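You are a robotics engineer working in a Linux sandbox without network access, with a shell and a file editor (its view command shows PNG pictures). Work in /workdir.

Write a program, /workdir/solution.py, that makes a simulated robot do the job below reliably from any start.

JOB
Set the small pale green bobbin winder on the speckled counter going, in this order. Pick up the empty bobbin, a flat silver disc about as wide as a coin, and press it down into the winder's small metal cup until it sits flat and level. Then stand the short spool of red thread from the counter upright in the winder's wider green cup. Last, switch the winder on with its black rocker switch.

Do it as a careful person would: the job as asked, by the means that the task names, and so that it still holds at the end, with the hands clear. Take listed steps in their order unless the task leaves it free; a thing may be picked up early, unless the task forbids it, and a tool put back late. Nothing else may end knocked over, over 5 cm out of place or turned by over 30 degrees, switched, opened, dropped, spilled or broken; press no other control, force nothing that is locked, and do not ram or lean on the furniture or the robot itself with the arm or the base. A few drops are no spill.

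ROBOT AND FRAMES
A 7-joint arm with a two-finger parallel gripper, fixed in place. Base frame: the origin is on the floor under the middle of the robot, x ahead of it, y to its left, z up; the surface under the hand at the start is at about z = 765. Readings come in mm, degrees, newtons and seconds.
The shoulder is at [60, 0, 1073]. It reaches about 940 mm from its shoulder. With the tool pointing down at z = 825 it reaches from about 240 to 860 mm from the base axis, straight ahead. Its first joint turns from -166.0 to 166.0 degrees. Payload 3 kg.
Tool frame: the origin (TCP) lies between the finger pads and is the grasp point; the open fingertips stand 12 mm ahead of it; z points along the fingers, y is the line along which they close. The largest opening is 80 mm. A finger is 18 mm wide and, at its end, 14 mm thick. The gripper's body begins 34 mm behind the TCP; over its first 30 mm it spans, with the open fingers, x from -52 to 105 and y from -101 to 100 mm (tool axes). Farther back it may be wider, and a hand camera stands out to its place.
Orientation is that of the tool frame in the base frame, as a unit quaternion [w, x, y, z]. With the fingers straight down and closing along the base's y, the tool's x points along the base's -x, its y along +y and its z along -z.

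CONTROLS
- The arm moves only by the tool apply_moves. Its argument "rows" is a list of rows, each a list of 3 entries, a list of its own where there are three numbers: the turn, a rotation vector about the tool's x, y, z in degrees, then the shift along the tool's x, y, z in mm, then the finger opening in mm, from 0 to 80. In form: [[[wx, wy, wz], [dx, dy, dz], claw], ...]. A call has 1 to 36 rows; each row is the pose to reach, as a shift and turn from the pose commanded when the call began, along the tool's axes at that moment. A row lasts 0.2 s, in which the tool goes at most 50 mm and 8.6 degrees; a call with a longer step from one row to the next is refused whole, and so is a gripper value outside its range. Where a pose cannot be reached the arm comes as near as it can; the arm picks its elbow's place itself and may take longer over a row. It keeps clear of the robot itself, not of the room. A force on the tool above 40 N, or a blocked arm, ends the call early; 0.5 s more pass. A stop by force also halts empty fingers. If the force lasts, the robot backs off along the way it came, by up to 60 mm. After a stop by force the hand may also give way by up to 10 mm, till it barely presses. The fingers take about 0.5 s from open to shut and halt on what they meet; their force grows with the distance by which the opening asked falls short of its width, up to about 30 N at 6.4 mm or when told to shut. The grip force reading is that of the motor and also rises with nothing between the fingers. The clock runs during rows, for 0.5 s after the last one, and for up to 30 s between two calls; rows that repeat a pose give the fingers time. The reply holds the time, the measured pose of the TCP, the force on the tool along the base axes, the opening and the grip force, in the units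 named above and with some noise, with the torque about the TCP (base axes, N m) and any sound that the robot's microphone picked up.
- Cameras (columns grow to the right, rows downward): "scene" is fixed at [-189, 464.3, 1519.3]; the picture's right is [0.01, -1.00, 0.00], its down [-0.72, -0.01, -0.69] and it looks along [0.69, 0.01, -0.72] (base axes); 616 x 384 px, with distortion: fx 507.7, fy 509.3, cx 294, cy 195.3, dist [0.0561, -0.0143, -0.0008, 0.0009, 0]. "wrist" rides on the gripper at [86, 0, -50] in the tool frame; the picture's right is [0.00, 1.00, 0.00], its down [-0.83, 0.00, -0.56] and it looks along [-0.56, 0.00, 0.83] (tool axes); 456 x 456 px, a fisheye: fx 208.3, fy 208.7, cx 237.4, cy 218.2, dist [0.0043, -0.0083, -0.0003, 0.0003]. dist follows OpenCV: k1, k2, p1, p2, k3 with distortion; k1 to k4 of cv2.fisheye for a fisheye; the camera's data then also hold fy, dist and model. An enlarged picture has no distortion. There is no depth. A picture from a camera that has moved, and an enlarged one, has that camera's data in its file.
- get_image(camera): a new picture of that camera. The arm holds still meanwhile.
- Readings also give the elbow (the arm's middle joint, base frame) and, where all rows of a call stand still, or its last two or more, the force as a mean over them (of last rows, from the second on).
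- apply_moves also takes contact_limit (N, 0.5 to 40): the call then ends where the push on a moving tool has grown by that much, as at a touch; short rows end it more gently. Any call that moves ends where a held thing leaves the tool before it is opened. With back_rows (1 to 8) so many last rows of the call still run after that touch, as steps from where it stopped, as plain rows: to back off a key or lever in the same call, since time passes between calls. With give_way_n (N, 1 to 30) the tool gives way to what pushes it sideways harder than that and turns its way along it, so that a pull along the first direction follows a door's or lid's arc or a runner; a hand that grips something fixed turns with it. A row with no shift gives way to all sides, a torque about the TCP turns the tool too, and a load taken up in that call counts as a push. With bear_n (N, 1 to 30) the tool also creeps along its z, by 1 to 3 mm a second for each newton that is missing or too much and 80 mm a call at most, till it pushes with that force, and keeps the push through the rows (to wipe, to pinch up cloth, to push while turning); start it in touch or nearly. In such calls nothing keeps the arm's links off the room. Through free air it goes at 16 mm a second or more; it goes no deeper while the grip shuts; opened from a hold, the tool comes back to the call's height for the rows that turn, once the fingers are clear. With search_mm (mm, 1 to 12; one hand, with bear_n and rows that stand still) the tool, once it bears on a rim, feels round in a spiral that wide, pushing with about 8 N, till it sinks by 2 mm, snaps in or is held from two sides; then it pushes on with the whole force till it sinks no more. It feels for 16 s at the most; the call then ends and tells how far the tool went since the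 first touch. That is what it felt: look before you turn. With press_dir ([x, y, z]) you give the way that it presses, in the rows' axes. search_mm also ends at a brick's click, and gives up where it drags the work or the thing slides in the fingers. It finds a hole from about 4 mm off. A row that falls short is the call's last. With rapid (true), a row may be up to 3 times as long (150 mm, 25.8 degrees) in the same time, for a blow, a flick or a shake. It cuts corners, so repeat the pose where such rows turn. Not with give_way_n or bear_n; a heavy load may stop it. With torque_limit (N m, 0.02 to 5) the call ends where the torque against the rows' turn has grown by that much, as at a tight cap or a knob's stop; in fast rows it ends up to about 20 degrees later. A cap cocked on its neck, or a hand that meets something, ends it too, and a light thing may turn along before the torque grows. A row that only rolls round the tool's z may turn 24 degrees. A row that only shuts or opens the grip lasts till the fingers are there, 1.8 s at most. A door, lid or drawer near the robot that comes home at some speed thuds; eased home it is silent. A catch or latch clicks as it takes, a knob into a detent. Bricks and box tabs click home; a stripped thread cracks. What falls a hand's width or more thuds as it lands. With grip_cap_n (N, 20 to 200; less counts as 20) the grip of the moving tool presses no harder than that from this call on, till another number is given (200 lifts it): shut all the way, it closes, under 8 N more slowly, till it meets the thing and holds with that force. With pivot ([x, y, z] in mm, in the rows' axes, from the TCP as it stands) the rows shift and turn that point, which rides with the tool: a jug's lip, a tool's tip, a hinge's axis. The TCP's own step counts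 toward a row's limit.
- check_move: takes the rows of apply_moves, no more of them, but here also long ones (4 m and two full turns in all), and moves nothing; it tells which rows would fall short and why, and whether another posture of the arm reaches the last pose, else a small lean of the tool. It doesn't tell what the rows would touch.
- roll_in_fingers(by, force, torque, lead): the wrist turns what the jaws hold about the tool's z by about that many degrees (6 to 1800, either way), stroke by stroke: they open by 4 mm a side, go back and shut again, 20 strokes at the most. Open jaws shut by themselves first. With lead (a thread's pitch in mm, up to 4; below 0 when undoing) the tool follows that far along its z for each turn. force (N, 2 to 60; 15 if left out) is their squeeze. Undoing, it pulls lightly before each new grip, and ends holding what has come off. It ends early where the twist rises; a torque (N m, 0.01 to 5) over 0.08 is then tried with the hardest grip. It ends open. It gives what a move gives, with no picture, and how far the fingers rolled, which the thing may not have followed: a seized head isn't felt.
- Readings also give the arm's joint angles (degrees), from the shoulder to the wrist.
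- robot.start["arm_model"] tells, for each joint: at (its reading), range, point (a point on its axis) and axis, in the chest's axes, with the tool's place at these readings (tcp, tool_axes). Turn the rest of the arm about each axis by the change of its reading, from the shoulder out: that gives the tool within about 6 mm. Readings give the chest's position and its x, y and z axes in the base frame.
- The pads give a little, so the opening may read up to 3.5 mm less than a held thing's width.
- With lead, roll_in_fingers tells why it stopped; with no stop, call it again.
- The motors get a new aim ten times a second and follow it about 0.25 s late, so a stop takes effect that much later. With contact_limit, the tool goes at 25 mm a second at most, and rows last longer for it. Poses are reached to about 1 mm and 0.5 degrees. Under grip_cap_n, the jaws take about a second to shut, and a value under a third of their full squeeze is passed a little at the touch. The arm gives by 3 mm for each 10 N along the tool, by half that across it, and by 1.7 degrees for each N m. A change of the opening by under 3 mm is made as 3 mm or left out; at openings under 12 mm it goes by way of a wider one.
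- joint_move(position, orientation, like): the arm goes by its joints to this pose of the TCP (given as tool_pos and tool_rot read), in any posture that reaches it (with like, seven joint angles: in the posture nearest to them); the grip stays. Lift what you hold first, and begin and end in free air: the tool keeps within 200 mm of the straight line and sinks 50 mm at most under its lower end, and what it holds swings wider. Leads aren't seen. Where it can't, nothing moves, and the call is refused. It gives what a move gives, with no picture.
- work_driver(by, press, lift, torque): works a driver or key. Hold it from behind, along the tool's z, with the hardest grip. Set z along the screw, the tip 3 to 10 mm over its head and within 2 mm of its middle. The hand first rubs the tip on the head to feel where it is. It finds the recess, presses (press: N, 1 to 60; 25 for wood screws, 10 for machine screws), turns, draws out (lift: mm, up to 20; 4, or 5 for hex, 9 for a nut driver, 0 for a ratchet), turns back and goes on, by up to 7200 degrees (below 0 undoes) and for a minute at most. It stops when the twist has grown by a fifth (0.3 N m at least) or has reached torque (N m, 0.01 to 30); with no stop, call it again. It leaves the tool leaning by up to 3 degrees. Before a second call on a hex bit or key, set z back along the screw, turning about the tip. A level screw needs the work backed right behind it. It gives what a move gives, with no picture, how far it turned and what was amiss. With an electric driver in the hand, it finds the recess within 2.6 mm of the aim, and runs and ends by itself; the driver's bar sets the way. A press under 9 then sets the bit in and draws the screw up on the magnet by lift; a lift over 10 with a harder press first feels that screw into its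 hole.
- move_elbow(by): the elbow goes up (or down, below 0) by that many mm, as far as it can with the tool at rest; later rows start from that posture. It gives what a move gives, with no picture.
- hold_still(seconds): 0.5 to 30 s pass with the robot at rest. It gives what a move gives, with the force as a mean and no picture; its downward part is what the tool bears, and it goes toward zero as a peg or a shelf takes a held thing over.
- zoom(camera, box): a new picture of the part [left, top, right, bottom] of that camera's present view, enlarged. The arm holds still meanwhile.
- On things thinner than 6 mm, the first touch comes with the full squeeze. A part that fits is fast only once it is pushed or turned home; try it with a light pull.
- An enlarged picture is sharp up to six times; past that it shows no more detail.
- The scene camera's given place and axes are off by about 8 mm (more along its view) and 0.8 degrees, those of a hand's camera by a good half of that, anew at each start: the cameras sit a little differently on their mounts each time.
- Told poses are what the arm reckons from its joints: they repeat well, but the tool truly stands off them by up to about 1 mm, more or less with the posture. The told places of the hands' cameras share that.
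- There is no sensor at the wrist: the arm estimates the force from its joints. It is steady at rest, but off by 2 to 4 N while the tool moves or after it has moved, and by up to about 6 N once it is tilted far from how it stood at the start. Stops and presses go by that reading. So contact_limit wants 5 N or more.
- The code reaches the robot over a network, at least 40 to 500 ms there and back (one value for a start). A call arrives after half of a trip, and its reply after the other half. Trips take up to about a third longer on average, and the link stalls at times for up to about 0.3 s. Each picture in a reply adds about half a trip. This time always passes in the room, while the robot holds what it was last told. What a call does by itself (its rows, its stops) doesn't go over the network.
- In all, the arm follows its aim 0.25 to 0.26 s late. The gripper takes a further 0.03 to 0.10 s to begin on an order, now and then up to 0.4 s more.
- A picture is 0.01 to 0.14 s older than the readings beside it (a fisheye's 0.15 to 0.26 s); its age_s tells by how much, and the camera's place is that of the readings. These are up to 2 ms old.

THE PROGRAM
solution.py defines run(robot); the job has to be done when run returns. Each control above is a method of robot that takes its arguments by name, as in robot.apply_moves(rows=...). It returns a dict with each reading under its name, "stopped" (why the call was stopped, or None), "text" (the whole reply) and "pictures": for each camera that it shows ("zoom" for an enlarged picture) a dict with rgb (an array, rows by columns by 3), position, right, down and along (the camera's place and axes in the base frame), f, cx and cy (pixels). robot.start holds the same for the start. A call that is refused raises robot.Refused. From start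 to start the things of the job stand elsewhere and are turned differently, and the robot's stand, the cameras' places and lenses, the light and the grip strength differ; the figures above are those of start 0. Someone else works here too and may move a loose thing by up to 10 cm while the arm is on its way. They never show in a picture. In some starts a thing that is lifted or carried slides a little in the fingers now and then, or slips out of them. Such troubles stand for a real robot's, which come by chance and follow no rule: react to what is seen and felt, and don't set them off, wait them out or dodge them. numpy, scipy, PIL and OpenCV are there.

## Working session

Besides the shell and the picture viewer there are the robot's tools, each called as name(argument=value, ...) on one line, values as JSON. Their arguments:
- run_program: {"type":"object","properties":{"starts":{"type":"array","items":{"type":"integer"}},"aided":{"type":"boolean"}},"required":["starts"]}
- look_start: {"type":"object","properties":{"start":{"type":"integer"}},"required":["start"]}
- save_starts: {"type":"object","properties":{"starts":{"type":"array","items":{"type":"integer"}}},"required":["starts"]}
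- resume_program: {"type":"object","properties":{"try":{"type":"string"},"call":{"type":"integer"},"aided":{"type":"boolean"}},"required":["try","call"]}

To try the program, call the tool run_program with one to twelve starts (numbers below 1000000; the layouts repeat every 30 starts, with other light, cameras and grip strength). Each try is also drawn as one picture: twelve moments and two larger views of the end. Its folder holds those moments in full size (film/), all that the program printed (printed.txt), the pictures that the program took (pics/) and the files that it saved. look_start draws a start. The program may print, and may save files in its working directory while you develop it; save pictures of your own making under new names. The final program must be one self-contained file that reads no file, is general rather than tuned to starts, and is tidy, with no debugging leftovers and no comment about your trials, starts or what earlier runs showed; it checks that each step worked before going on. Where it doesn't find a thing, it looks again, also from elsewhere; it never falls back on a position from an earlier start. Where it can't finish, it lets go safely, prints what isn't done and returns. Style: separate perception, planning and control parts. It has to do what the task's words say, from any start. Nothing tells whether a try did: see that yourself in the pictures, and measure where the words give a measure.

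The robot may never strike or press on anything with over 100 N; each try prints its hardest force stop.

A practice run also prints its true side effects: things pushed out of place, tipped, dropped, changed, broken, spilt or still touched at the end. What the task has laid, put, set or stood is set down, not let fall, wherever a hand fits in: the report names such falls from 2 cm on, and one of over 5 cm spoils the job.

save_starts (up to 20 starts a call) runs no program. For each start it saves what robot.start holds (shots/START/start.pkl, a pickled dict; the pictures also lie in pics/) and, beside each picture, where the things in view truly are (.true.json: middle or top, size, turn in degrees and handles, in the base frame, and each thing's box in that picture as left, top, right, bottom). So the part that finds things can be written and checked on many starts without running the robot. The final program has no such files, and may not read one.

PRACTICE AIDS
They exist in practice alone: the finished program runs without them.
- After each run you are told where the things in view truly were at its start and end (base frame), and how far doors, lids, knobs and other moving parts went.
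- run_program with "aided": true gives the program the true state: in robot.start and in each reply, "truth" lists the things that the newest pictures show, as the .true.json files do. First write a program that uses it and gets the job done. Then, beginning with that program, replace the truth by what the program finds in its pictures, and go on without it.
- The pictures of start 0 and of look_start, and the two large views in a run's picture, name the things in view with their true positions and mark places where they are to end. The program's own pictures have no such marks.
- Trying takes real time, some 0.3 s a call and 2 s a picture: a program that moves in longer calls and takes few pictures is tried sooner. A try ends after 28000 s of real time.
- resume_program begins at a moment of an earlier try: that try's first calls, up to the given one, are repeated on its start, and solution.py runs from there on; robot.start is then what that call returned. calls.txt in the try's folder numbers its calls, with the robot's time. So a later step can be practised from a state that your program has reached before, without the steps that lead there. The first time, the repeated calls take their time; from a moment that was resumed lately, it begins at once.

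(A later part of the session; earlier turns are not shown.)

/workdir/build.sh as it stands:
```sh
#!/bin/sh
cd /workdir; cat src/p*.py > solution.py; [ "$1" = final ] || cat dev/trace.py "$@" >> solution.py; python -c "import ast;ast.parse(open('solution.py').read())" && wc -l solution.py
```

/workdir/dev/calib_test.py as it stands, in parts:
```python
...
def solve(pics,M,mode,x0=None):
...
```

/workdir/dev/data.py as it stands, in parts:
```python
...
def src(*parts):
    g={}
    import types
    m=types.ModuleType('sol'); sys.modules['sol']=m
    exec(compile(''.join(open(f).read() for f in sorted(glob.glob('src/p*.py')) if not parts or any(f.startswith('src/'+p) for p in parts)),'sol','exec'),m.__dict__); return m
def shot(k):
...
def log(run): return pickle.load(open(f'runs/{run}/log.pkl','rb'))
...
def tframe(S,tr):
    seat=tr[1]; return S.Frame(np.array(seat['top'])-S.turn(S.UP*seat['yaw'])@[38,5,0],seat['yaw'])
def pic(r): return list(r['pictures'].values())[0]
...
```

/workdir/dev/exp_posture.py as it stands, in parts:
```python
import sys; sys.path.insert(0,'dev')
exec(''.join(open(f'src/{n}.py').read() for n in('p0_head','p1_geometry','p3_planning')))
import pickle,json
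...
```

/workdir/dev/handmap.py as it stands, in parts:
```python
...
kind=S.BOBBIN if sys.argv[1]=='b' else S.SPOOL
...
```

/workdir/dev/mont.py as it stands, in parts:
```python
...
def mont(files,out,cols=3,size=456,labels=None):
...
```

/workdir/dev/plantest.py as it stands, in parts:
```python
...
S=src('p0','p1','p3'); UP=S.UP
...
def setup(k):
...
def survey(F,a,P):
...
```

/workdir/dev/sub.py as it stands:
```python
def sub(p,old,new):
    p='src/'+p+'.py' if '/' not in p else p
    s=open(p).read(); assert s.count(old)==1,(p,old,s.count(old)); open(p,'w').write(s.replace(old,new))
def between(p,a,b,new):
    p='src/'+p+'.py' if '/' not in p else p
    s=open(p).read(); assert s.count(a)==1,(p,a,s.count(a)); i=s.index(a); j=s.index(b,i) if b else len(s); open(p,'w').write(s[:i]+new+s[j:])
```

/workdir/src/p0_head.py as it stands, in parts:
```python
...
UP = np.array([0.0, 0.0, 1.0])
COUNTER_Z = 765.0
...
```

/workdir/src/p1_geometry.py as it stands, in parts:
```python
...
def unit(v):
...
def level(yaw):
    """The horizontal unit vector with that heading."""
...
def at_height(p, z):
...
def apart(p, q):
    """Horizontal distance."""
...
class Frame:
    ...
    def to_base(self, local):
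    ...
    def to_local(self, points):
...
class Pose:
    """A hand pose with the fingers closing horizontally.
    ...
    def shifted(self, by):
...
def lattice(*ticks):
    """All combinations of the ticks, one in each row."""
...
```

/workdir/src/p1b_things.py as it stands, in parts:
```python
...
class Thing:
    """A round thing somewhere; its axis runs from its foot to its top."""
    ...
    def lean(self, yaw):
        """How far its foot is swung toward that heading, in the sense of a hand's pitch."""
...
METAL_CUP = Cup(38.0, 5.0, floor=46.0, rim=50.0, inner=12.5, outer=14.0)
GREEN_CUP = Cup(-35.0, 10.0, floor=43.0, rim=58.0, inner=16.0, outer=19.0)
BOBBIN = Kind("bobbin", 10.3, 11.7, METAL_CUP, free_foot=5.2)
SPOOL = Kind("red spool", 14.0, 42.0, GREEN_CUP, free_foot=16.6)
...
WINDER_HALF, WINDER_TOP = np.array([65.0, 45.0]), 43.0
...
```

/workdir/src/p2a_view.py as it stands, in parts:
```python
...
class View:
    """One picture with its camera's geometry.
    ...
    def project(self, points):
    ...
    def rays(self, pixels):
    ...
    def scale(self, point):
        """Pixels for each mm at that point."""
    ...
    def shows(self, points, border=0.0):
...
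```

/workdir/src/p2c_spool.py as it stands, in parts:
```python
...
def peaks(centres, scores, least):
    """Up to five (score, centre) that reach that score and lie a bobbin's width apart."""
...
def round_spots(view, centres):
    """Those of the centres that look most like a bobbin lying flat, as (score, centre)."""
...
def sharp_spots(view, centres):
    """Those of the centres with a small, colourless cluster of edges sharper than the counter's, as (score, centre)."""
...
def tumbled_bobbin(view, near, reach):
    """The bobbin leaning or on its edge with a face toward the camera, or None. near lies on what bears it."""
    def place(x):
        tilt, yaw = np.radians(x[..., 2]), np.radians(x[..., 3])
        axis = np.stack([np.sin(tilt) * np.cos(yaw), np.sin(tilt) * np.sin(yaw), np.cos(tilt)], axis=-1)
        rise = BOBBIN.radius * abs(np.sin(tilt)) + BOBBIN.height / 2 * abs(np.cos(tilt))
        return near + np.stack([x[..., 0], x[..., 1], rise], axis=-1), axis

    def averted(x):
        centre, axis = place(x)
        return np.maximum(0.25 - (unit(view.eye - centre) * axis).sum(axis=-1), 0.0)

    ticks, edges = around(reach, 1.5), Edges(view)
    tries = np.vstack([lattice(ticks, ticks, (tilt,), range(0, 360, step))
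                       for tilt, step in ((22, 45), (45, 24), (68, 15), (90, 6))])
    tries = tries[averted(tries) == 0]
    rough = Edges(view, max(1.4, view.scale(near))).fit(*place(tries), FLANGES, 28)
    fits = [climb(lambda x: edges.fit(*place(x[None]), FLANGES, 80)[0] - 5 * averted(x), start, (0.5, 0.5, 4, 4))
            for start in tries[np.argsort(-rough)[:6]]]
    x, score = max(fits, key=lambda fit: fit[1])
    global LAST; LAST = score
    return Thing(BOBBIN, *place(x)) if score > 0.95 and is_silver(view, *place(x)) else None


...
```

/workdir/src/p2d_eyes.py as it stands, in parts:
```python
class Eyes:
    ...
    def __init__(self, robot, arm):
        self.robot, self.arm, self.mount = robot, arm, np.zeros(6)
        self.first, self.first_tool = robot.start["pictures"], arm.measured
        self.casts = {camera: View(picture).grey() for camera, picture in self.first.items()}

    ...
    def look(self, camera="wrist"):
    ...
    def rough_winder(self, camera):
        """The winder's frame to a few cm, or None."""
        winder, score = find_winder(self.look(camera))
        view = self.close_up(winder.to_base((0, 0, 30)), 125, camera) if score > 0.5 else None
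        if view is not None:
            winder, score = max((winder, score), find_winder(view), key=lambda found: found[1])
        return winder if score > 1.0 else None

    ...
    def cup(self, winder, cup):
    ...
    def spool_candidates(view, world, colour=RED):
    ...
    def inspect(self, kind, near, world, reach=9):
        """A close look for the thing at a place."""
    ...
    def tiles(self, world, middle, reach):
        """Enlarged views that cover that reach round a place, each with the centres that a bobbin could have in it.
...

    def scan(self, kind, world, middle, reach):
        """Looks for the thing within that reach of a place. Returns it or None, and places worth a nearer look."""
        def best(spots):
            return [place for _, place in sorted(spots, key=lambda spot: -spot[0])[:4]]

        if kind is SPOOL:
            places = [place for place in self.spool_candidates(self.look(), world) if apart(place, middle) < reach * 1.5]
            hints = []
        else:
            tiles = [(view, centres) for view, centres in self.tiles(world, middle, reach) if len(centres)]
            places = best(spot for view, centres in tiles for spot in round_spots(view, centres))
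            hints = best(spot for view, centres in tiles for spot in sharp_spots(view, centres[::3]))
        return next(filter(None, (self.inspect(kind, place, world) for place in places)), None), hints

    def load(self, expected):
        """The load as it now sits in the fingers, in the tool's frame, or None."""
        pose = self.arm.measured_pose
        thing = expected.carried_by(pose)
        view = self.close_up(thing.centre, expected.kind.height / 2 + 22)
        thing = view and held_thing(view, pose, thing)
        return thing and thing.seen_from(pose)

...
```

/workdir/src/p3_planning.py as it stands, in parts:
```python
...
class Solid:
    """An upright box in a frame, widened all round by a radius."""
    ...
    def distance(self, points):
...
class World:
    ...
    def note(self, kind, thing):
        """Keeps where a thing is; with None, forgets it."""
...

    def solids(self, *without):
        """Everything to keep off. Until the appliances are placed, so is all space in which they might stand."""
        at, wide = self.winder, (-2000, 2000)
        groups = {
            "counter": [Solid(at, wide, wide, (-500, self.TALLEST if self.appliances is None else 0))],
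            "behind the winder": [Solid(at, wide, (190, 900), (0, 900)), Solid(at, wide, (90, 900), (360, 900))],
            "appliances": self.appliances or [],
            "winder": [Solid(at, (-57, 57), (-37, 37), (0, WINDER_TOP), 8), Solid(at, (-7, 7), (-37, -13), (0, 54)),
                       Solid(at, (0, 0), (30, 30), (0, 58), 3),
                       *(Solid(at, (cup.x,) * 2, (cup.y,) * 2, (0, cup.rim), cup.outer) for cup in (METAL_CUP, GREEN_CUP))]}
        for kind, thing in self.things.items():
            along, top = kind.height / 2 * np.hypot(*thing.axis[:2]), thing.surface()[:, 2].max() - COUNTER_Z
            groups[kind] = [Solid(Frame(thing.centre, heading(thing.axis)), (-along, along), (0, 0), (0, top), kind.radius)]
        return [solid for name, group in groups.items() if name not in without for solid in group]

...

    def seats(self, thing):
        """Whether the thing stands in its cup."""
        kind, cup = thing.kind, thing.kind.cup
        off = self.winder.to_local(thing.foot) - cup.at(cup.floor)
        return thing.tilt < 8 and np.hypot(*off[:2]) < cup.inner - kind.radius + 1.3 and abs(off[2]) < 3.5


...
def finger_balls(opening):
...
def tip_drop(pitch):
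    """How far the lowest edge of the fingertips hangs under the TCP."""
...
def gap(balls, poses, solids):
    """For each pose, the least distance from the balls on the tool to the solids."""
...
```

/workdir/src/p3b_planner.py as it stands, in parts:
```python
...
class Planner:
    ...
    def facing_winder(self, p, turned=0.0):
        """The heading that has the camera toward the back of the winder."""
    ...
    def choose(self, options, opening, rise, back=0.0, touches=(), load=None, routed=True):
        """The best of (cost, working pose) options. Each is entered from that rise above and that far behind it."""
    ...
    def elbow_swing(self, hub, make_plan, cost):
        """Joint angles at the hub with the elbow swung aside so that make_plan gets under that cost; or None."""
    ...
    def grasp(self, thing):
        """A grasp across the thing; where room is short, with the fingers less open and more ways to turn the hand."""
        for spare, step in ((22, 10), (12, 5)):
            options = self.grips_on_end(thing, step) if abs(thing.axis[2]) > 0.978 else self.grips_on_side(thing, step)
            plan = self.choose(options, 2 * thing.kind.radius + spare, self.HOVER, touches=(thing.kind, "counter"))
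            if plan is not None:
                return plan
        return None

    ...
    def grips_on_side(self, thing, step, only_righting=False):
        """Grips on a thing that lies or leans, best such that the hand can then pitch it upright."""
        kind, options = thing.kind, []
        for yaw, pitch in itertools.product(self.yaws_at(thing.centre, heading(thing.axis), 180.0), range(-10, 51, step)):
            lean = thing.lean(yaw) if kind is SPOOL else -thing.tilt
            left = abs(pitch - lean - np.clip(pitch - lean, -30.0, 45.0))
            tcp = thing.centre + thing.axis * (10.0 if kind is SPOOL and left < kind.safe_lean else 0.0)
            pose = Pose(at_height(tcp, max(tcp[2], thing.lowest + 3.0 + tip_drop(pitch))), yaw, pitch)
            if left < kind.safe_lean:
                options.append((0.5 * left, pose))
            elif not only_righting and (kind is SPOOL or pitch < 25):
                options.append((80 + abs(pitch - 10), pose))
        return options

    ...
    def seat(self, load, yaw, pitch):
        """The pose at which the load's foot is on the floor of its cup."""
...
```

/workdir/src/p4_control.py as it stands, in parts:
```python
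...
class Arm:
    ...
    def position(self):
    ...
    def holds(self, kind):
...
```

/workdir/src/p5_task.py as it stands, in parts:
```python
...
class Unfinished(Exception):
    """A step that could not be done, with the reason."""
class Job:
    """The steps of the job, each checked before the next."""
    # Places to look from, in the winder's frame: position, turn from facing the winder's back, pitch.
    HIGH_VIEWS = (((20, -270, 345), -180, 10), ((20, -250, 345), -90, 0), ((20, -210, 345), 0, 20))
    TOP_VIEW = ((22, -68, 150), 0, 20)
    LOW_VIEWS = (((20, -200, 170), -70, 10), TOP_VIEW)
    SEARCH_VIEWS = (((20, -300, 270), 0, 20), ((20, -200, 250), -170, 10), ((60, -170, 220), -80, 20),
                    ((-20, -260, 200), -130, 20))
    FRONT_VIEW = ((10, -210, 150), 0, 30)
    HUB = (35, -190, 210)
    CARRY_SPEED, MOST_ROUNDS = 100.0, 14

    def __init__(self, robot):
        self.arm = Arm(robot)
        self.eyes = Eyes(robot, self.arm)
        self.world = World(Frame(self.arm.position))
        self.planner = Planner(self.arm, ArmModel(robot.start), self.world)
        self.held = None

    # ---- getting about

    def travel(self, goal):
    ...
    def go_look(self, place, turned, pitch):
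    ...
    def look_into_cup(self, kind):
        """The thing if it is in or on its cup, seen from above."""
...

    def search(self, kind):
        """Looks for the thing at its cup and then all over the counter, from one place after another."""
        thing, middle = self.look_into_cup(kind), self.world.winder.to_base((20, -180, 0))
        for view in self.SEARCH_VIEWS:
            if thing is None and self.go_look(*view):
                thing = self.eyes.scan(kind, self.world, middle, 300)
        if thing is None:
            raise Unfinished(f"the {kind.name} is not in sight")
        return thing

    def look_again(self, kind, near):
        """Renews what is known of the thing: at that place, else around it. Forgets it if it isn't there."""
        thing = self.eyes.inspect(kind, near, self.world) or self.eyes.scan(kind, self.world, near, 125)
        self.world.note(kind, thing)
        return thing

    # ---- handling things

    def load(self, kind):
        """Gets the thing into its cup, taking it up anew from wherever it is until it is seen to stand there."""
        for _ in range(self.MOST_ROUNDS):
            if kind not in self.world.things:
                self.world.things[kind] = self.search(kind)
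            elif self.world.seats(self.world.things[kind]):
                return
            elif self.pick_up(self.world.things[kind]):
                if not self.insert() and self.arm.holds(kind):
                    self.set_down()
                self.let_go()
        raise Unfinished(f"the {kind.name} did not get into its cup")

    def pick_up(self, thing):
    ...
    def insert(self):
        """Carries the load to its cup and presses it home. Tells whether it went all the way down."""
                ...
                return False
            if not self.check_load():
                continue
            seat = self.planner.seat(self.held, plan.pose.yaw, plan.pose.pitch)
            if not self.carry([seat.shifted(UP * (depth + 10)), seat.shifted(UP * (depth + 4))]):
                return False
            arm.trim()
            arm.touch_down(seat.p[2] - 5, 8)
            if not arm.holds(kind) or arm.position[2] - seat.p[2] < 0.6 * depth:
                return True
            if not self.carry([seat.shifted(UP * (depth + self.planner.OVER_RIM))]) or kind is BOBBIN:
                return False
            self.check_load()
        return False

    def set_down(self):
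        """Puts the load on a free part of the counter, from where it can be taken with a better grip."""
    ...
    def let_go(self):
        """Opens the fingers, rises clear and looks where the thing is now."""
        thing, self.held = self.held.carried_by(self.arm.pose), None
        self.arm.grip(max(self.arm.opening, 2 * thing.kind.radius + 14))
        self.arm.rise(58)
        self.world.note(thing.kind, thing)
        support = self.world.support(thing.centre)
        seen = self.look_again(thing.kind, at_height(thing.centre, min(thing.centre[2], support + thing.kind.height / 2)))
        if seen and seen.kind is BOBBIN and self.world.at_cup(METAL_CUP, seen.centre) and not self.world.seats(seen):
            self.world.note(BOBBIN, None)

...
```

```bash
cd /workdir && cat > /tmp/e1.py <<'EOF'
import sys; sys.path.insert(0,'dev')
from sub import *
sub('p2c_spool',"    global LAST; LAST = score\n","")
between('p2d_eyes','    def scan(self','    def load(self','''    def scan(self, kind, world, middle, reach):
        """Looks for the thing within that reach of a place. Notes what might be a tumbled bobbin, for a nearer look."""
        if kind is SPOOL:
            places = [place for place in self.spool_candidates(self.look(), world) if apart(place, middle) < reach * 1.5]
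        else:
            spots = []
            for view, centres in self.tiles(world, middle, reach):
                spots += round_spots(view, centres)
                self.hints += [spot for spot in sharp_spots(view, centres[::3]) if world.in_plain_sight(spot[1], view.eye)]
            places = [place for _, place in sorted(spots, key=lambda spot: -spot[0])[:4]]
        return next(filter(None, (self.inspect(kind, place, world) for place in places)), None)

    def take_hints(self):
        """The places that scans have noted; first those on which most views agree."""
        hints, self.hints = self.hints, []
        scores = np.array([sum(score for score, other in hints if apart(place, other) < 12) for _, place in hints])
        return [place for _, place in peaks(np.array([place for _, place in hints]), scores, 0.3)]

''')
sub('p2d_eyes','''            if view is not None:
                yield view, centres[view.shows(centres, 5 * view.scale(centres[0]))]
''','''            shown = centres[view.shows(centres, 5 * view.scale(centres[0]))] if view else []
            if len(shown):
                yield view, shown
''')
sub('p2d_eyes',"self.robot, self.arm, self.mount = robot, arm, np.zeros(6)","self.robot, self.arm, self.mount, self.hints = robot, arm, np.zeros(6), []")
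sub('p3_planning','''    def seats(self, thing):''','''    def in_plain_sight(self, point, eye):
        """Whether the line of sight to a point passes wide of the appliances, the spools and the winder's fittings."""
        line = point + unit(eye - point) * np.arange(0.0, 300.0, 5.0)[:, None]
        solids = self.solids(BOBBIN, "counter", "winder") + self.winder_parts()[1:]
        return self.winder.to_local(point)[1] > -400 and all(solid.distance(line).min() > 7 for solid in solids)

    def seats(self, thing):''')
sub('p3_planning','''            "winder": [Solid(at, (-57, 57), (-37, 37), (0, WINDER_TOP), 8), Solid(at, (-7, 7), (-37, -13), (0, 54)),
                       Solid(at, (0, 0), (30, 30), (0, 58), 3),
                       *(Solid(at, (cup.x,) * 2, (cup.y,) * 2, (0, cup.rim), cup.outer) for cup in (METAL_CUP, GREEN_CUP))]}
''','''            "winder": self.winder_parts()}
''')
sub('p3_planning','''    def solids(self, *without):''','''    def winder_parts(self):
        """Its body, then its rocker, thread guide and cups."""
        at = self.winder
        return [Solid(at, (-57, 57), (-37, 37), (0, WINDER_TOP), 8),
                Solid(at, (-7, 7), (-37, -13), (0, 54)), Solid(at, (0, 0), (30, 30), (0, 58), 3),
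                *(Solid(at, (cup.x,) * 2, (cup.y,) * 2, (0, cup.rim), cup.outer) for cup in (METAL_CUP, GREEN_CUP))]

    def solids(self, *without):''')
sub('p3b_planner',"            lean = thing.lean(yaw) if kind is SPOOL else -thing.tilt\n","""            lean = thing.lean(yaw)
            lean -= 180.0 * (kind is BOBBIN and lean > 60)
""")
between('p5_task','    def search(self, kind):','    def look_again(','''    def search(self, kind):
        """Looks for the thing at its cup and then all over the counter, from one place after another."""
        thing, middle = self.look_into_cup(kind), self.world.winder.to_base((20, -180, 0))
        for view in self.SEARCH_VIEWS:
            if thing is None and self.go_look(*view):
                thing = self.eyes.scan(kind, self.world, middle, 300)
        for place in self.eyes.take_hints():
            if thing is None and kind is BOBBIN:
                thing = self.examine(place)
        if thing is None:
            raise Unfinished(f"the {kind.name} is not in sight")
        return thing

    def examine(self, place):
        """Looks for the bobbin at a place from close by and from several sides."""
        p = at_height(place, max(place[2] + 85, COUNTER_Z + 100))
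        for turned in (-10, -70, -130):
            if self.travel(Pose(p, self.planner.facing_winder(p, turned))):
                bobbin = self.eyes.inspect(BOBBIN, place, self.world, 15)
                if bobbin is not None:
                    return bobbin
        return None

''')
sub('p5_task','''                    ((-20, -260, 200), -130, 20))''','''                    ((30, -10, 170), 0, 20), ((-20, -260, 200), -130, 20))''')
between('p5_task','        """Gets the thing into its cup, taking','        raise Unfinished(f"the {kind.name} did not get','''        """Takes the thing up anew from wherever it is, until the hand has put it home and it is seen to stand there."""
        for _ in range(self.MOST_ROUNDS):
            if kind not in self.world.things:
                self.world.things[kind] = self.search(kind)
            elif self.put_home.get(kind) and self.world.seats(self.world.things[kind]):
                return
            elif self.pick_up(self.world.things[kind]):
                self.put_home[kind] = self.insert()
                if not self.put_home[kind] and self.arm.holds(kind):
                    self.set_down()
                self.let_go()
''')
sub('p5_task',"        self.held = None\n\n    # ---- getting","        self.held, self.put_home = None, {}\n\n    # ---- getting")
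sub('p5_task','''            if not arm.holds(kind) or arm.position[2] - seat.p[2] < 0.6 * depth:
                return True
''','''            if not arm.holds(kind) or arm.position[2] - seat.p[2] < 0.6 * depth:
                return arm.holds(kind)
''')
sub('p5_task','''        self.world.note(thing.kind, thing)
        support''','''        self.world.note(thing.kind, thing)
        self.eyes.hints.clear()
        support''')
EOF
python /tmp/e1.py && ./build.sh && cat dev/handmap.py dev/data.py
```

```text
1664 solution.py
import sys; sys.path.insert(0,'dev')
from plantest import *
F,w,a,P=setup(4); del w.things[S.BOBBIN],w.things[S.SPOOL]
kind=S.BOBBIN if sys.argv[1]=='b' else S.SPOOL
balls=S.HAND_BALLS; fb=S.finger_balls(2*kind.radius+12)
yaws=F.yaw+np.arange(0,360,10.); 
for y in range(120,-330,-20):
    row=''
    for x in range(-260,300,15):
        c=F.to_base((x,y,kind.height/2))
        if min(s.distance(c) for s in w.solids('counter'))<kind.radius: row+='###'; continue
        best=-99
        for pitch in(20,0,40,10,30,-10):
            poses=[S.Pose(c+UP*(kind.free_foot-kind.height/2+S.tip_drop(pitch)+u),yaw,pitch) for yaw in yaws for u in(0,52)]
            g=np.minimum(S.gap(balls[::2],poses,w.solids()),S.gap(fb,poses,w.solids('counter'))+4).reshape(-1,2).min(axis=1).max(); best=max(best,g)
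            if best>12: break
        row+='  .' if best>12 else '  +' if best>=4 else '%3d'%max(best,-99)
    print('%4d'%y,row,flush=True)
print('    ',''.join('%3d'%(x//10) if x%30==10 else '   ' for x in range(-260,300,15)))
import pickle,json,glob,sys,time,numpy as np,cv2
sys.path.insert(0,'dev')
from mont import mont
def src(*parts):
    g={}
    import types
    m=types.ModuleType('sol'); sys.modules['sol']=m
    exec(compile(''.join(open(f).read() for f in sorted(glob.glob('src/p*.py')) if not parts or any(f.startswith('src/'+p) for p in parts)),'sol','exec'),m.__dict__); return m
def shot(k):
    s=pickle.load(open(f'shots/{k}/start.pkl','rb')); s['truth']=json.load(open(f'shots/{k}/pics/000_scene.true.json'))['things']; return s
def log(run): return pickle.load(open(f'runs/{run}/log.pkl','rb'))
RUNS=['006_start21']+['007_start%d'%k for k in(0,1,2,3,4,5,6,8)]
def tframe(S,tr):
    seat=tr[1]; return S.Frame(np.array(seat['top'])-S.turn(S.UP*seat['yaw'])@[38,5,0],seat['yaw'])
def pic(r): return list(r['pictures'].values())[0]
import os
def mount_of(S,run,L=None):
    f=f'runs/{run}/mount.npy'
    if not os.path.exists(f):
        L=L or log(run); F=tframe(S,L[0][2]['truth'])
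        np.save(f,S.calibrate([r['pictures']['wrist'] for n,k,r,t in L if 'wrist' in r.get('pictures',{})][:8],F))
    return np.load(f)
def cast_of(S,L):
    return S.View(L[0][2]['pictures']['wrist']).grey()
def overlay(v,pts,centre=None,half=None,size=400):
    """pts: (rings,N,3)"""
    im=v.rgb[...,::-1].copy(); u0=np.zeros(2); k=size/456
    if centre is not None:
        h=half*v.scale(centre); u0=v.project(centre)-h; k=size/(2*h)
    im=cv2.warpAffine(im,np.array([[k,0,-k*u0[0]],[0,k,-k*u0[1]]]),(size,size),flags=cv2.INTER_CUBIC)
    for u in ((v.project(pts.reshape(-1,3))-u0)*k): cv2.circle(im,(int(u[0]*16),int(u[1]*16)),16,(0,255,255),-1,cv2.LINE_AA,4)
    return im
```

```bash
cd /workdir && cat dev/plantest.py && cat > dev/neartest.py <<'EOF'
import sys; sys.path.insert(0,'dev')
from plantest import *
for lay in map(int,sys.argv[2:]):
    F,w,a,P=setup(lay); del w.things[S.BOBBIN],w.things[S.SPOOL]
    kind=S.BOBBIN if sys.argv[1]=='b' else S.SPOOL
    out=[]
    for g in (0.5,4,9):
        r=kind.radius+g; row=''
        for x,y in[(-40,45+r),(14,45+r),(45,45+r),(-40,-45-r),(0,-45-r),(40,-45-r),(65+r,0),(65+r,-30),(-65-r,0),(-65-r,-30)]:
            th=S.Thing(kind,F.to_base((x,y,kind.height/2)),UP); w.things[kind]=th
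            t=time.time(); p=P.grasp(th); row+=' %8s'%('-' if p is None else '%d/%d'%(p.cost,p.pose.pitch))
        print(lay,g,row,'%.0fs'%(time.time()-t),flush=True)
EOF
timeout 550 python dev/neartest.py b 4 & timeout 550 python dev/neartest.py s 4; wait
```

```text
import sys; sys.path.insert(0,'dev')
from data import *
S=src('p0','p1','p3'); UP=S.UP
np.set_printoptions(precision=0,suppress=True,linewidth=200)
class A: pass
def setup(k):
    s=shot(k); F=tframe(S,s['truth']); w=S.World(F); w.place_appliances(F.to_base((-157.5,-101,0)),F.to_base((215,-61,0)))
    w.things[S.TEAL_SPOOL]=S.Thing(S.TEAL_SPOOL,F.to_base((70,-250,21)),UP)
    w.things[S.BOBBIN]=S.Thing(S.BOBBIN,S.at_height(s['truth'][0]['centre'],770.85),UP); w.things[S.SPOOL]=S.Thing(S.SPOOL,np.array(s['truth'][2]['centre']),UP)
    a=A(); a.joints=np.array(s['joint angles']); a.pose=S.Pose(np.array(s['tool_pos']),180.); a.width=80
    P=S.Planner(a,S.ArmModel(s),w); return F,w,a,P
def go(a,P,path):
    st=S.steps_through([a.pose,*path],12,5); a.joints,fore,room=P.model.follow(a.joints,st); a.pose=path[-1]
    sol=P.world.solids(S.BOBBIN,S.SPOOL); a.mingap=min(getattr(a,'mingap',99),S.gap(S.HAND_BALLS,st,sol).min()); a.minfore=min(getattr(a,'minfore',99),*((x.distance(fore[...,:3])-fore[...,3]).min() for x in sol)); return room
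def survey(F,a,P):
    for p,y,pt in(((20,-270,345),-180,10),((20,-250,345),-90,0),((20,-210,345),0,20),((20,-200,170),-70,10),((22,-68,150),0,20),((20,-300,270),0,20)):
        p=F.to_base(p); r=P.route(S.Pose(p,P.facing_winder(p,y),pt))
        if r is None: print('survey no route',y); continue
        go(a,P,r)
def transfer(F,w,a,P,kind,verbose=True):
    out=[]
    for it in range(4):
        th=w.things[kind]; a.width=2*kind.radius+22; t=time.time(); g=P.grasp(th)
        if g is None or g.cost>=30:
            p=F.to_base((35,-190,210)); hub=S.Pose(p,P.facing_winder(p,-60),10); j=P.elbow_swing(hub,lambda Q:Q.grasp(th),g.cost-12 if g else np.inf)
            out.append('c%s'%(g and round(g.cost)))
            if j is not None: go(a,P,P.route(hub)); a.joints=j; g=P.grasp(th); out.append('SWING%d c%d'%(j[2],g.cost))
        if not g: return out+['NOGRASP']
        top=max(p.p[2] for p in g.route)-765; go(a,P,g.route+[g.pose]); load=th.seen_from(g.pose); a.width=2*kind.radius; go(a,P,[g.pose.shifted(UP*20)])
        out.append('G%d/%d top%d j3=%d %.1fs'%(g.pose.yaw-F.yaw,g.pose.pitch,top,a.joints[2],time.time()-t)); t=time.time()
        i=P.insertion(load)
        if i:
            top=max(p.p[2] for p in i.route)-765; go(a,P,i.route+[i.pose]); w.things[kind]=load.carried_by(i.pose); go(a,P,[i.pose.shifted(UP*55)])
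            return out+['I%d top%d j3=%d %.1fs'%(i.pose.yaw-F.yaw,top,a.joints[2],time.time()-t)]
        d=P.set_down(load)
        if not d: return out+['NODOWN']
        go(a,P,d.route+[d.pose]); th=load.carried_by(d.pose); go(a,P,[d.pose.shifted(UP*55)])
        if th.tilt<30: th=S.Thing(kind,S.at_height(th.centre,765+kind.height/2),UP)
        w.things[kind]=th; out.append('D%s %d/%d tilt%d %.1fs'%(F.to_local(d.pose.p)[:2],d.pose.yaw-F.yaw,d.pose.pitch,th.tilt,time.time()-t))
    return out+['LOOP']
if __name__=='__main__':
  for k in map(int,sys.argv[1:]):
    F,w,a,P=setup(k); survey(F,a,P); o=[]
    for kind in(S.BOBBIN,S.SPOOL): o+=[str(F.to_local(w.things[kind].centre)[:2])]+transfer(F,w,a,P,kind)
    a.width=0; sw=P.switch_press(); print(k,*o,'SW',sw and '%d/%d'%(sw.pose.yaw-F.yaw,sw.pose.pitch),'GAP %.0f %.0f'%(a.mingap,a.minfore),flush=True)
4 0.5     58/10        -    41/10        -    44/20    44/20    44/20    33/10        -        - 2s
4 0.5         -        -     67/0        -        -        -     71/5    54/20        -        - 2s
4 4     48/10    52/10    31/20    56/15    30/20    30/20    37/10    25/20        -        - 3s
4 9     35/10    40/10    23/10    44/20    13/20    13/20    24/20    21/20        -        - 2s
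4 4         -        -    55/10    49/10    45/20    45/20    56/20    40/20        -        - 2s
4 9         -        -    52/10    47/10    25/20    25/20    36/20    29/20        -        - 2s
```

```bash
cd /workdir && cat > dev/neartest.py <<'EOF'
import sys; sys.path.insert(0,'dev')
from plantest import *
def plan(F,a,P,th):
    j0,p0=a.joints,a.pose
    g=P.grasp(th); tag=''
    if g is None:
        p=F.to_base((35,-190,210)); hub=S.Pose(p,P.facing_winder(p,-60),10); j=P.elbow_swing(hub,lambda Q:Q.grasp(th),np.inf)
        if j is not None: a.pose=hub; a.joints=j; g=P.grasp(th); tag='s'
    a.joints,a.pose=j0,p0
    return '-' if g is None else tag+'%d/%d'%(g.cost,g.pose.pitch)
if __name__=='__main__':
  for lay in map(int,sys.argv[2:]):
    F,w,a,P=setup(lay); del w.things[S.BOBBIN],w.things[S.SPOOL]; survey(F,a,P)
    kind=S.BOBBIN if sys.argv[1]=='b' else S.SPOOL
    for g in (0.5,6):
        r=kind.radius+g; row=''; t=time.time()
        for x,y in[(-40,45+r),(14,45+r),(45,45+r),(-40,-45-r),(0,-45-r),(40,-45-r),(65+r,0),(65+r,-30),(-65-r,0),(-65-r,-30)]:
            th=S.Thing(kind,F.to_base((x,y,kind.height/2)),UP); w.things[kind]=th
            row+=' %8s'%plan(F,a,P,th)
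        print(sys.argv[1],lay,g,row,'%.0fs'%(time.time()-t),flush=True)
EOF
timeout 550 python dev/neartest.py b 4 11 & timeout 550 python dev/neartest.py s 4 11; wait
```

```text
s 4 0.5     59/10        -    41/10        -    44/20    44/20    44/20    33/10        -   s76/-5 56s
s 4 6     42/10    51/10    27/10    66/10    22/20    22/20    33/20    32/10        -        - 38s
b 4 0.5         -        -        -        -        -        -     71/5    56/10        -        - 106s
s 11 0.5     60/10        -    41/10        -    44/20    44/20    44/20    33/10        -    s59/0 54s
s 11 6     43/10    51/10    27/10    66/10    22/20    22/20    33/20    23/20   s72/-5   s53/-5 40s
b 4 6         -        -    53/10    47/10    37/20    37/20    48/20    40/10        -        - 147s
b 11 0.5         -        -        -        -        -        -     71/5    54/20        -    s68/0 106s
b 11 6         -        -    53/10    47/10    37/20    37/20    48/20    36/20        -    s74/0 169s
```

```bash
cd /workdir && cat > dev/tmp.py <<'EOF'
import sys; sys.path.insert(0,'dev')
from plantest import *
F,w,a,P=setup(4); del w.things[S.BOBBIN],w.things[S.SPOOL]
for kind in (S.BOBBIN,S.SPOOL):
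  for g in (0.5,6):
    r=kind.radius+g
    for x,y in [(-40,45+r),(14,45+r),(-40,-45-r),(0,-45-r),(-65-r,0),(-65-r,-30)]:
        c=F.to_base((x,y,kind.height/2)); row=''
        for off in (0,3,6):
            res=[]
            for yaw in np.arange(0,360,10.):
              for pitch in range(-20,56,10):
                for o in {off,-off}:
                    ps=[S.Pose(c+S.level(yaw+F.yaw)*(0.075*pitch+o)+UP*(kind.free_foot-kind.height/2+S.tip_drop(pitch)+u),yaw+F.yaw,pitch) for u in (0,26,52)]
                    gf=S.gap(S.finger_balls(2*kind.radius+12),ps,w.solids('counter')).min()+4
                    if gf<0: continue
                    gh=S.gap(S.HAND_BALLS,ps,w.solids()).min(); res.append((round(min(gh,gf),1),round(gh),round(gf),int(yaw),pitch,o))
            row+=' %-34s'%(max(res,default=None),)
        print(kind.name[:3],(x,round(y)),row.replace('np.float64',''),flush=True)
EOF
timeout 570 python dev/tmp.py
```

```text
bob (-40, 56)  ((2.0), 2, 4, 270, 0, 0) ((4.6), 5, 7, 270, 0, -3) ((5.8), 6, 10, 90, 0, 6)
bob (14, 56)  ((0.8), 1, 4, 270, 0, 0) ((3.8), 4, 7, 270, 0, -3) ((5.8), 6, 10, 90, 0, 6)
bob (-40, -56)  ((3.0), 3, 3, 90, 10, 0) ((5.6), 6, 6, 90, 10, -3) ((7.0), 7, 7, 260, 0, 6)
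bob (0, -56)  ((3.0), 3, 3, 270, -10, 0) ((5.6), 6, 6, 270, -10, 3) ((8.5), 8, 9, 270, -10, 6)
bob (-75.8, 0)  ((3.1), 6, 3, 0, 10, 0)  ((6.1), 9, 6, 0, 10, -3) ((9.1), 12, 9, 0, 10, -6)
bob (-75.8, -30)  ((4.8), 5, 5, 10, 0, 0)  ((5.2), 5, 7, 10, 0, -3) ((5.2), 5, 10, 10, 0, -6)
bob (-40, 61)  ((6.0), 6, 9, 90, 0, 0)  ((4.6), 5, 5, 110, 0, 3) ((3.5), 3, 4, 120, 0, 6)
bob (14, 61)  ((6.0), 6, 9, 90, 0, 0)  ((4.5), 5, 12, 270, 0, -3) ((4.5), 5, 11, 90, 10, 6)
bob (-40, -61)  ((6.6), 7, 7, 260, 0, 0) ((7.2), 7, 10, 260, 0, 3) ((8.7), 9, 9, 90, 40, -6)
bob (0, -61)  ((8.0), 8, 9, 270, -10, 0) ((11.0), 11, 12, 270, -10, 3) ((13.9), 14, 15, 270, -10, 6)
bob (-81.3, 0)  ((8.6), 11, 9, 0, 10, 0) ((9.9), 10, 12, 0, 10, -3) ((9.4), 10, 9, 350, 10, -6)
bob (-81.3, -30)  ((5.2), 5, 9, 10, 0, 0)  ((5.2), 5, 12, 10, 0, -3) ((5.2), 5, 15, 0, 0, -6)
red (-40, 60)  ((2.9), 4, 3, 100, 10, 0) ((5.7), 7, 6, 100, 10, 3) ((8.7), 10, 9, 100, 10, 6)
red (14, 60)  ((2.9), 5, 3, 80, 10, 0) ((3.2), 3, 9, 90, 10, 3) ((5.9), 6, 12, 90, 10, 6)
red (-40, -60)  ((3.2), 7, 3, 250, 0, 0) ((4.1), 4, 4, 250, 0, 3) ((5.8), 8, 6, 90, 50, -6)
red (0, -60)  ((7.5), 9, 8, 270, 0, 0) ((9.8), 16, 10, 270, -10, 3) ((12.8), 18, 13, 270, -10, 6)
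red (-79.5, 0)  ((6.8), 13, 7, 0, 10, 0) ((9.8), 11, 10, 0, 10, -3) ((10.9), 11, 14, 0, 0, -6)
red (-79.5, -30)  ((9.5), 11, 10, 10, 0, 0) ((11.9), 14, 12, 10, 0, -3) ((12.0), 12, 14, 10, 0, -6)
red (-40, 65)  ((8.2), 10, 8, 100, 10, 0) ((10.0), 10, 11, 100, 10, 3) ((10.0), 10, 17, 90, 10, 6)
red (14, 65)  ((5.4), 5, 11, 90, 10, 0) ((8.4), 8, 14, 90, 10, 3) ((11.3), 11, 17, 90, 10, 6)
red (-40, -65)  ((5.3), 8, 5, 90, 50, 0) ((7.8), 8, 8, 90, 50, -3) ((10.0), 10, 10, 250, 10, 6)
red (0, -65)  ((12.3), 18, 12, 270, -10, 0) ((15.3), 20, 15, 270, -10, 3) ((18.3), 22, 18, 270, -10, 6)
red (-85.0, 0)  ((10.4), 10, 13, 0, 0, 0) ((12.9), 13, 16, 0, 0, -3) ((12.6), 13, 19, 0, 0, -6)
red (-85.0, -30)  ((12.4), 12, 13, 10, 0, 0) ((12.4), 12, 12, 20, 0, -3) ((11.4), 11, 19, 0, 0, -6)
```

View /workdir/start0/pics/000_scene.png

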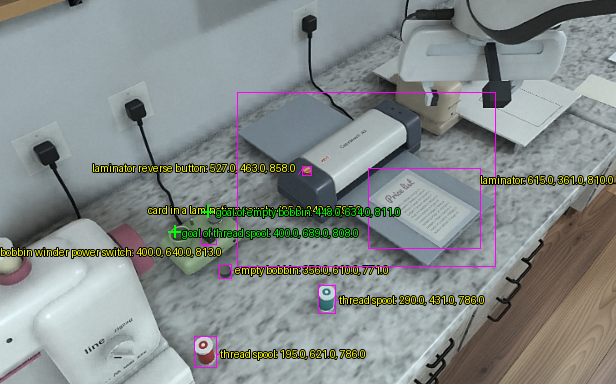

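```bash
cd /workdir && ls runs/014_start102 runs/014_start102/film | head -40; cat runs/014_start102/printed.txt | tail -5; ls shots | head -50 | tr '\n' ' '
```

```text
runs/014_start102:
calls.txt
film
film.png
log.pkl
mount.npy
pics
printed.txt
solution.py
trace.txt

runs/014_start102/film:
00_0s.png
01_15s.png
02_26s.png
03_44s.png
04_64s.png
05_82s.png
06_92s.png
07_109s.png
08_130s.png
09_158s.png
10_176s.png
11_200s.png
Done: the bobbin and the spool are in their cups and the winder runs.
0 1 10 11 12 13 14 15 16 17 18 19 2 20 21 22 23 24 25 26 27 28 29 3 30 31 32 33 34 35 36 37 38 39 4 40 41 42 43 44 45 46 47 48 49 5 50 51 52 53 
```

View /workdir/runs/014_start102/film.png

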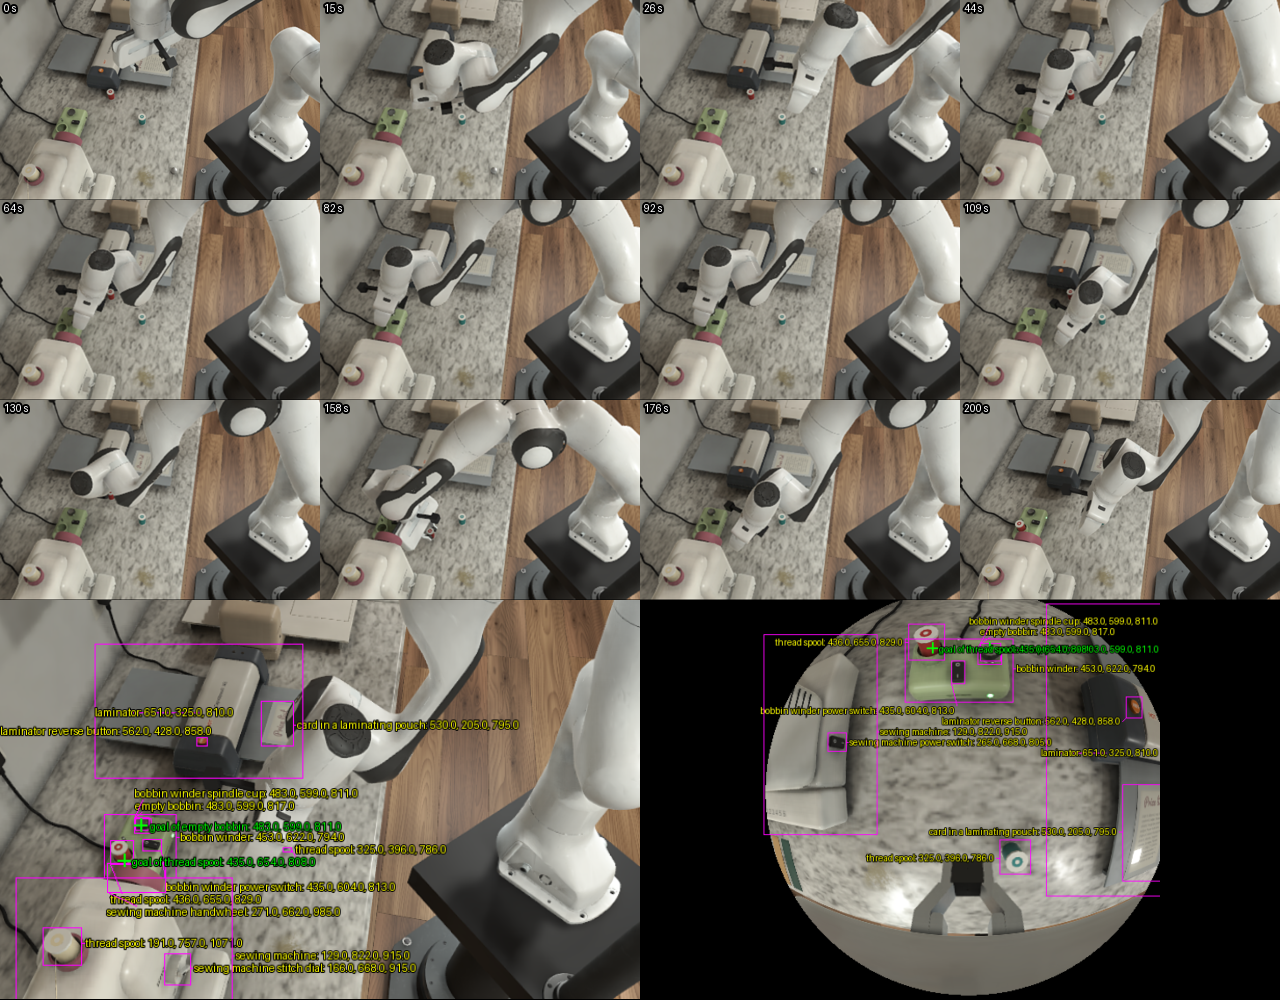

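```bash
cd /workdir && cat > dev/tmp.py <<'EOF'
import sys; sys.path.insert(0,'dev')
from data import *
ims=[];names=[]
for run in ['014_start102','014_start106','014_start90','015_start108','015_start111','015_start115']:
    L=log(run)
    k=[i for i,(n,kk,r,t) in enumerate(L) if n=='get_image' and kk['camera']=='wrist'][0]
    ims.append(pic(L[k][2])['rgb'][...,::-1].copy()); names.append(run)
mont(ims,'m0.png',3,420,names)
EOF
python dev/tmp.py
```

```text
(no output)
```

View /workdir/m0.png

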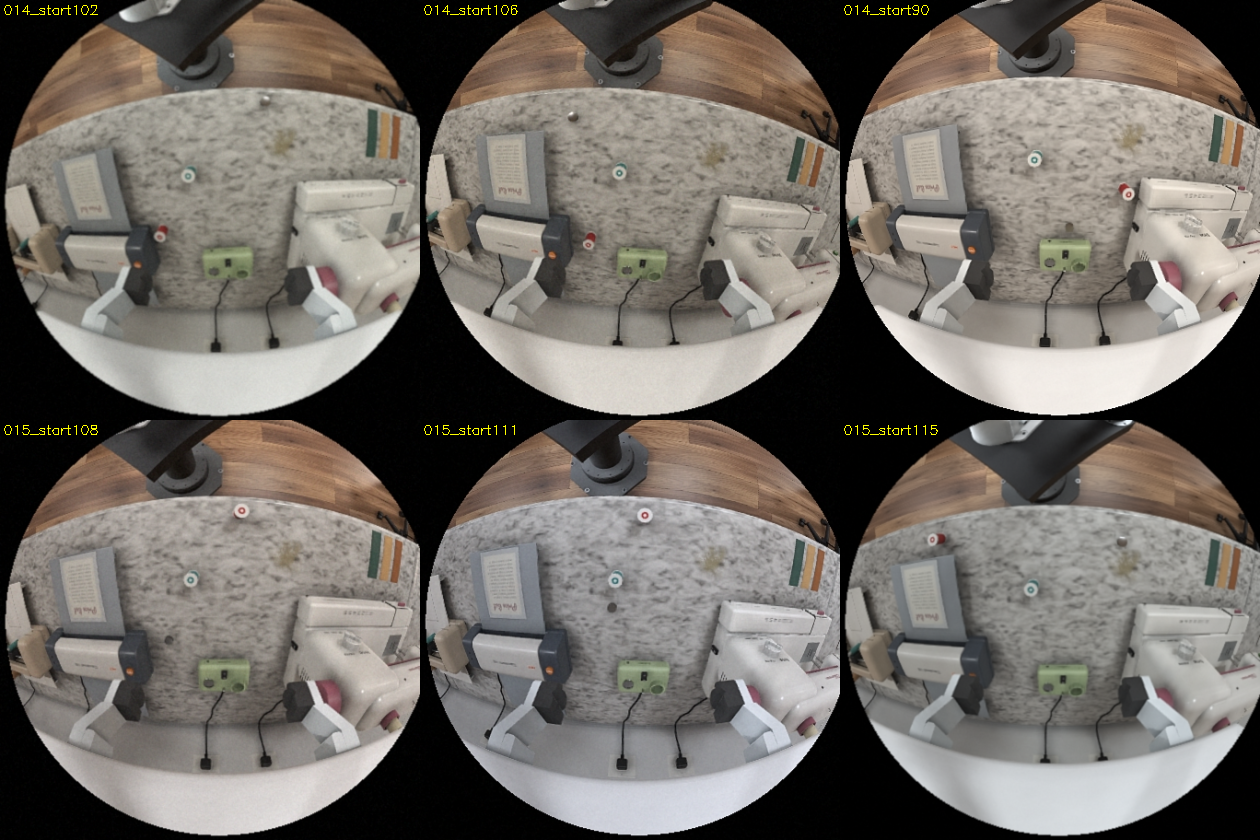

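```bash
cd /workdir && cat > dev/tmp.py <<'EOF'
import sys; sys.path.insert(0,'dev')
from data import *
S=src('p0','p1','p2a')
res=[]
for k in range(90):
    try: s=shot(k)
    except Exception: continue
    F=tframe(S,s['truth']); v=S.View(s['pictures']['scene'])
    pts=F.to_base(S.lattice(range(-300,301,50),(100,150,200),(380,450,520)))
    res.append((v.shows(pts).mean(),k))
res.sort(reverse=True); print(res[:6])
ims=[]
for _,k in res[:4]:
    s=shot(k);F=tframe(S,s['truth']); v=S.View(s['pictures']['scene']); im=v.rgb[...,::-1].copy()
    for u in v.project(F.to_base(S.lattice(range(-600,601,20),(90,),(360,)))): cv2.circle(im,(int(u[0]),int(u[1])),1,(0,0,255),-1)
    ims.append(im)
cv2.imwrite('m0.png',np.vstack([np.hstack(ims[:2]),np.hstack(ims[2:])]))
EOF
python dev/tmp.py
```

```text
[(np.float64(0.9914529914529915), 41), (np.float64(0.9401709401709402), 27), (np.float64(0.9316239316239316), 28), (np.float64(0.8547008547008547), 84), (np.float64(0.8376068376068376), 85), (np.float64(0.8290598290598291), 57)]
```

View /workdir/m0.png

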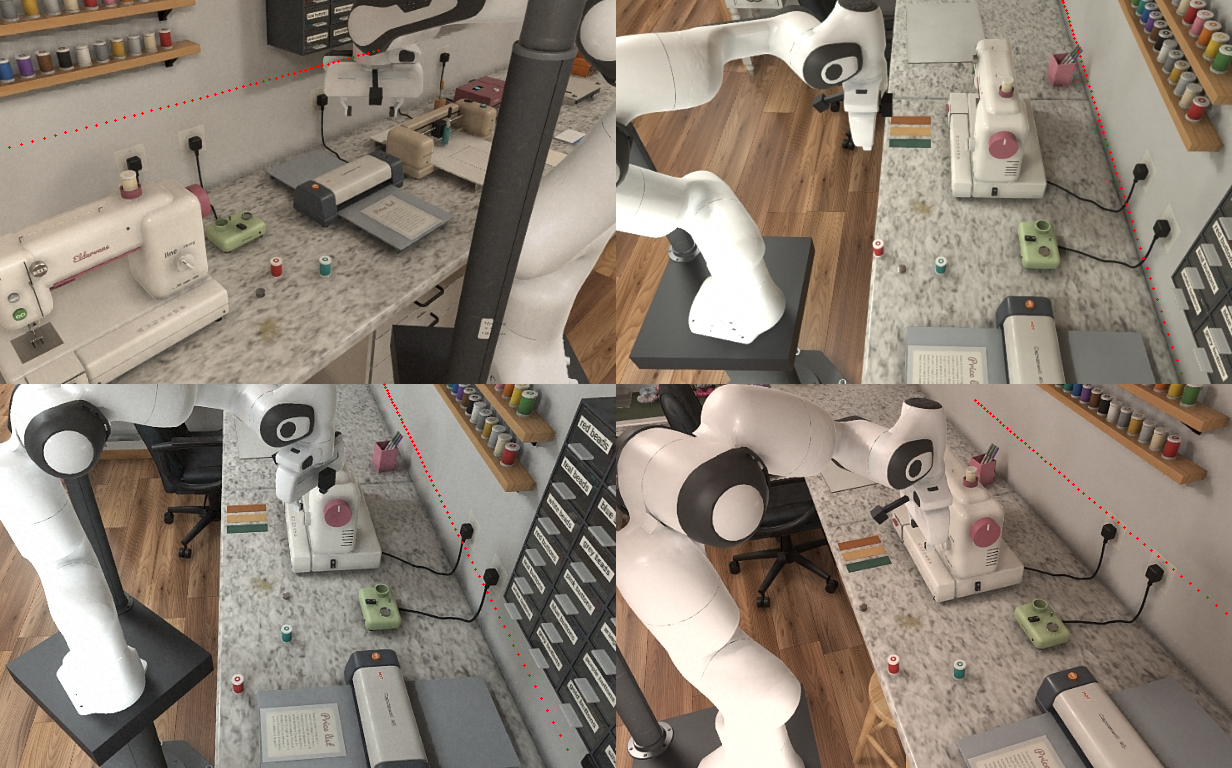

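```bash
cd /workdir && cat > dev/tmp.py <<'EOF'
import sys; sys.path.insert(0,'dev')
from data import *
S=src('p0','p1','p2a')
def tri(obs):
    A=np.zeros((3,3));b=np.zeros(3);R=[]
    for k,px in obs:
        s=shot(k);F=tframe(S,s['truth']); v=S.View(s['pictures']['scene']); e=F.to_local(v.eye); d=v.rays(px)@F.axes; P=np.eye(3)-np.outer(d,d); A+=P;b+=P@e;R.append((P,e))
    x=np.linalg.solve(A,b); return x.round(),[round(np.linalg.norm(P@(x-e))) for P,e in R]
print('cabinet',tri([(41,(302,56)),(28,(503,214)),(27,(552,278))]))
print('rack',tri([(41,(200,52)),(28,(505,108)),(27,(569,152)),(84,(569,96))]))
print('plug',tri([(41,(196,143)),(28,(491,193)),(27,(546,228)),(84,(538,189))]))
print([ (k,round(shot(k)['truth'][1]['yaw']-[t for t in shot(k)['truth'] if t['name']=='sewing machine'][0]['yaw'])) for k in range(12) if [t for t in shot(k)['truth'] if t['name']=='sewing machine']])
EOF
python dev/tmp.py
```

```text
cabinet (array([330., 107., 383.]), [10, 8, 3])
rack (array([ 83., 200., 426.]), [6, 13, 6, 19])
plug (array([ 67., 242., 175.]), [4, 12, 3, 9])
[(1, 0), (3, 0), (7, 0), (9, 0), (11, 0)]
```

```bash
cd /workdir && cat > /tmp/e1.py <<'EOF'
import sys; sys.path.insert(0,'dev')
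from sub import *
sub('p3_planning','''"behind the winder": [Solid(at, wide, (190, 900), (0, 900)), Solid(at, wide, (90, 900), (360, 900))],''','''"wall": [Solid(at, wide, (185, 900), (0, 900)), Solid(at, (270, 2000), (80, 900), (360, 900))],''')
between('p3b_planner','        """A grasp across the thing; where','            plan = self.choose(options, 2 * thing.kind.radius + spare','''        """A grasp across the thing. Where room is short: less open, at more angles, and at last off its middle."""
        grips = self.grips_on_end if abs(thing.axis[2]) > 0.978 else self.grips_on_side
        for spare, step, offsets in ((22, 10, (0,)), (12, 5, (0,)), (12, 10, (-5, 5))):
            options = [(cost, pose.shifted(level(pose.yaw) * off)) for cost, pose in grips(thing, step) for off in offsets]
''')
EOF
python /tmp/e1.py; ./build.sh; timeout 550 python dev/neartest.py b 4 11 > /tmp/b.txt & timeout 550 python dev/neartest.py s 4 11 > /tmp/s.txt; wait; cat /tmp/b.txt /tmp/s.txt
```

```text
1665 solution.py
b 4 0.5      65/0     61/0     67/0    47/10    39/20    39/20     71/5    56/10        -        - 56s
b 4 6      64/0     59/0     51/0    47/10    37/20    37/20    48/20    40/10        -        - 40s
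b 11 0.5      69/5    49/10     67/0    47/10    39/20    39/20     71/5    54/20        -    s68/0 51s
b 11 6      70/0    47/10    45/10    47/10    37/20    37/20    48/20    36/20        -    s74/0 37s
s 4 0.5      67/0     58/0    41/10    64/10    44/20    44/20    44/20    33/10        -   s76/-5 50s
s 4 6     42/10     40/0    27/10    66/10    22/20    22/20    33/20    32/10    69/10        - 25s
s 11 0.5      68/0    52/10    41/10    64/10    44/20    44/20    44/20    33/10        -    s59/0 41s
s 11 6     42/10    35/10    27/10    66/10    22/20    22/20    33/20    23/20   s72/-5   s53/-5 50s
```

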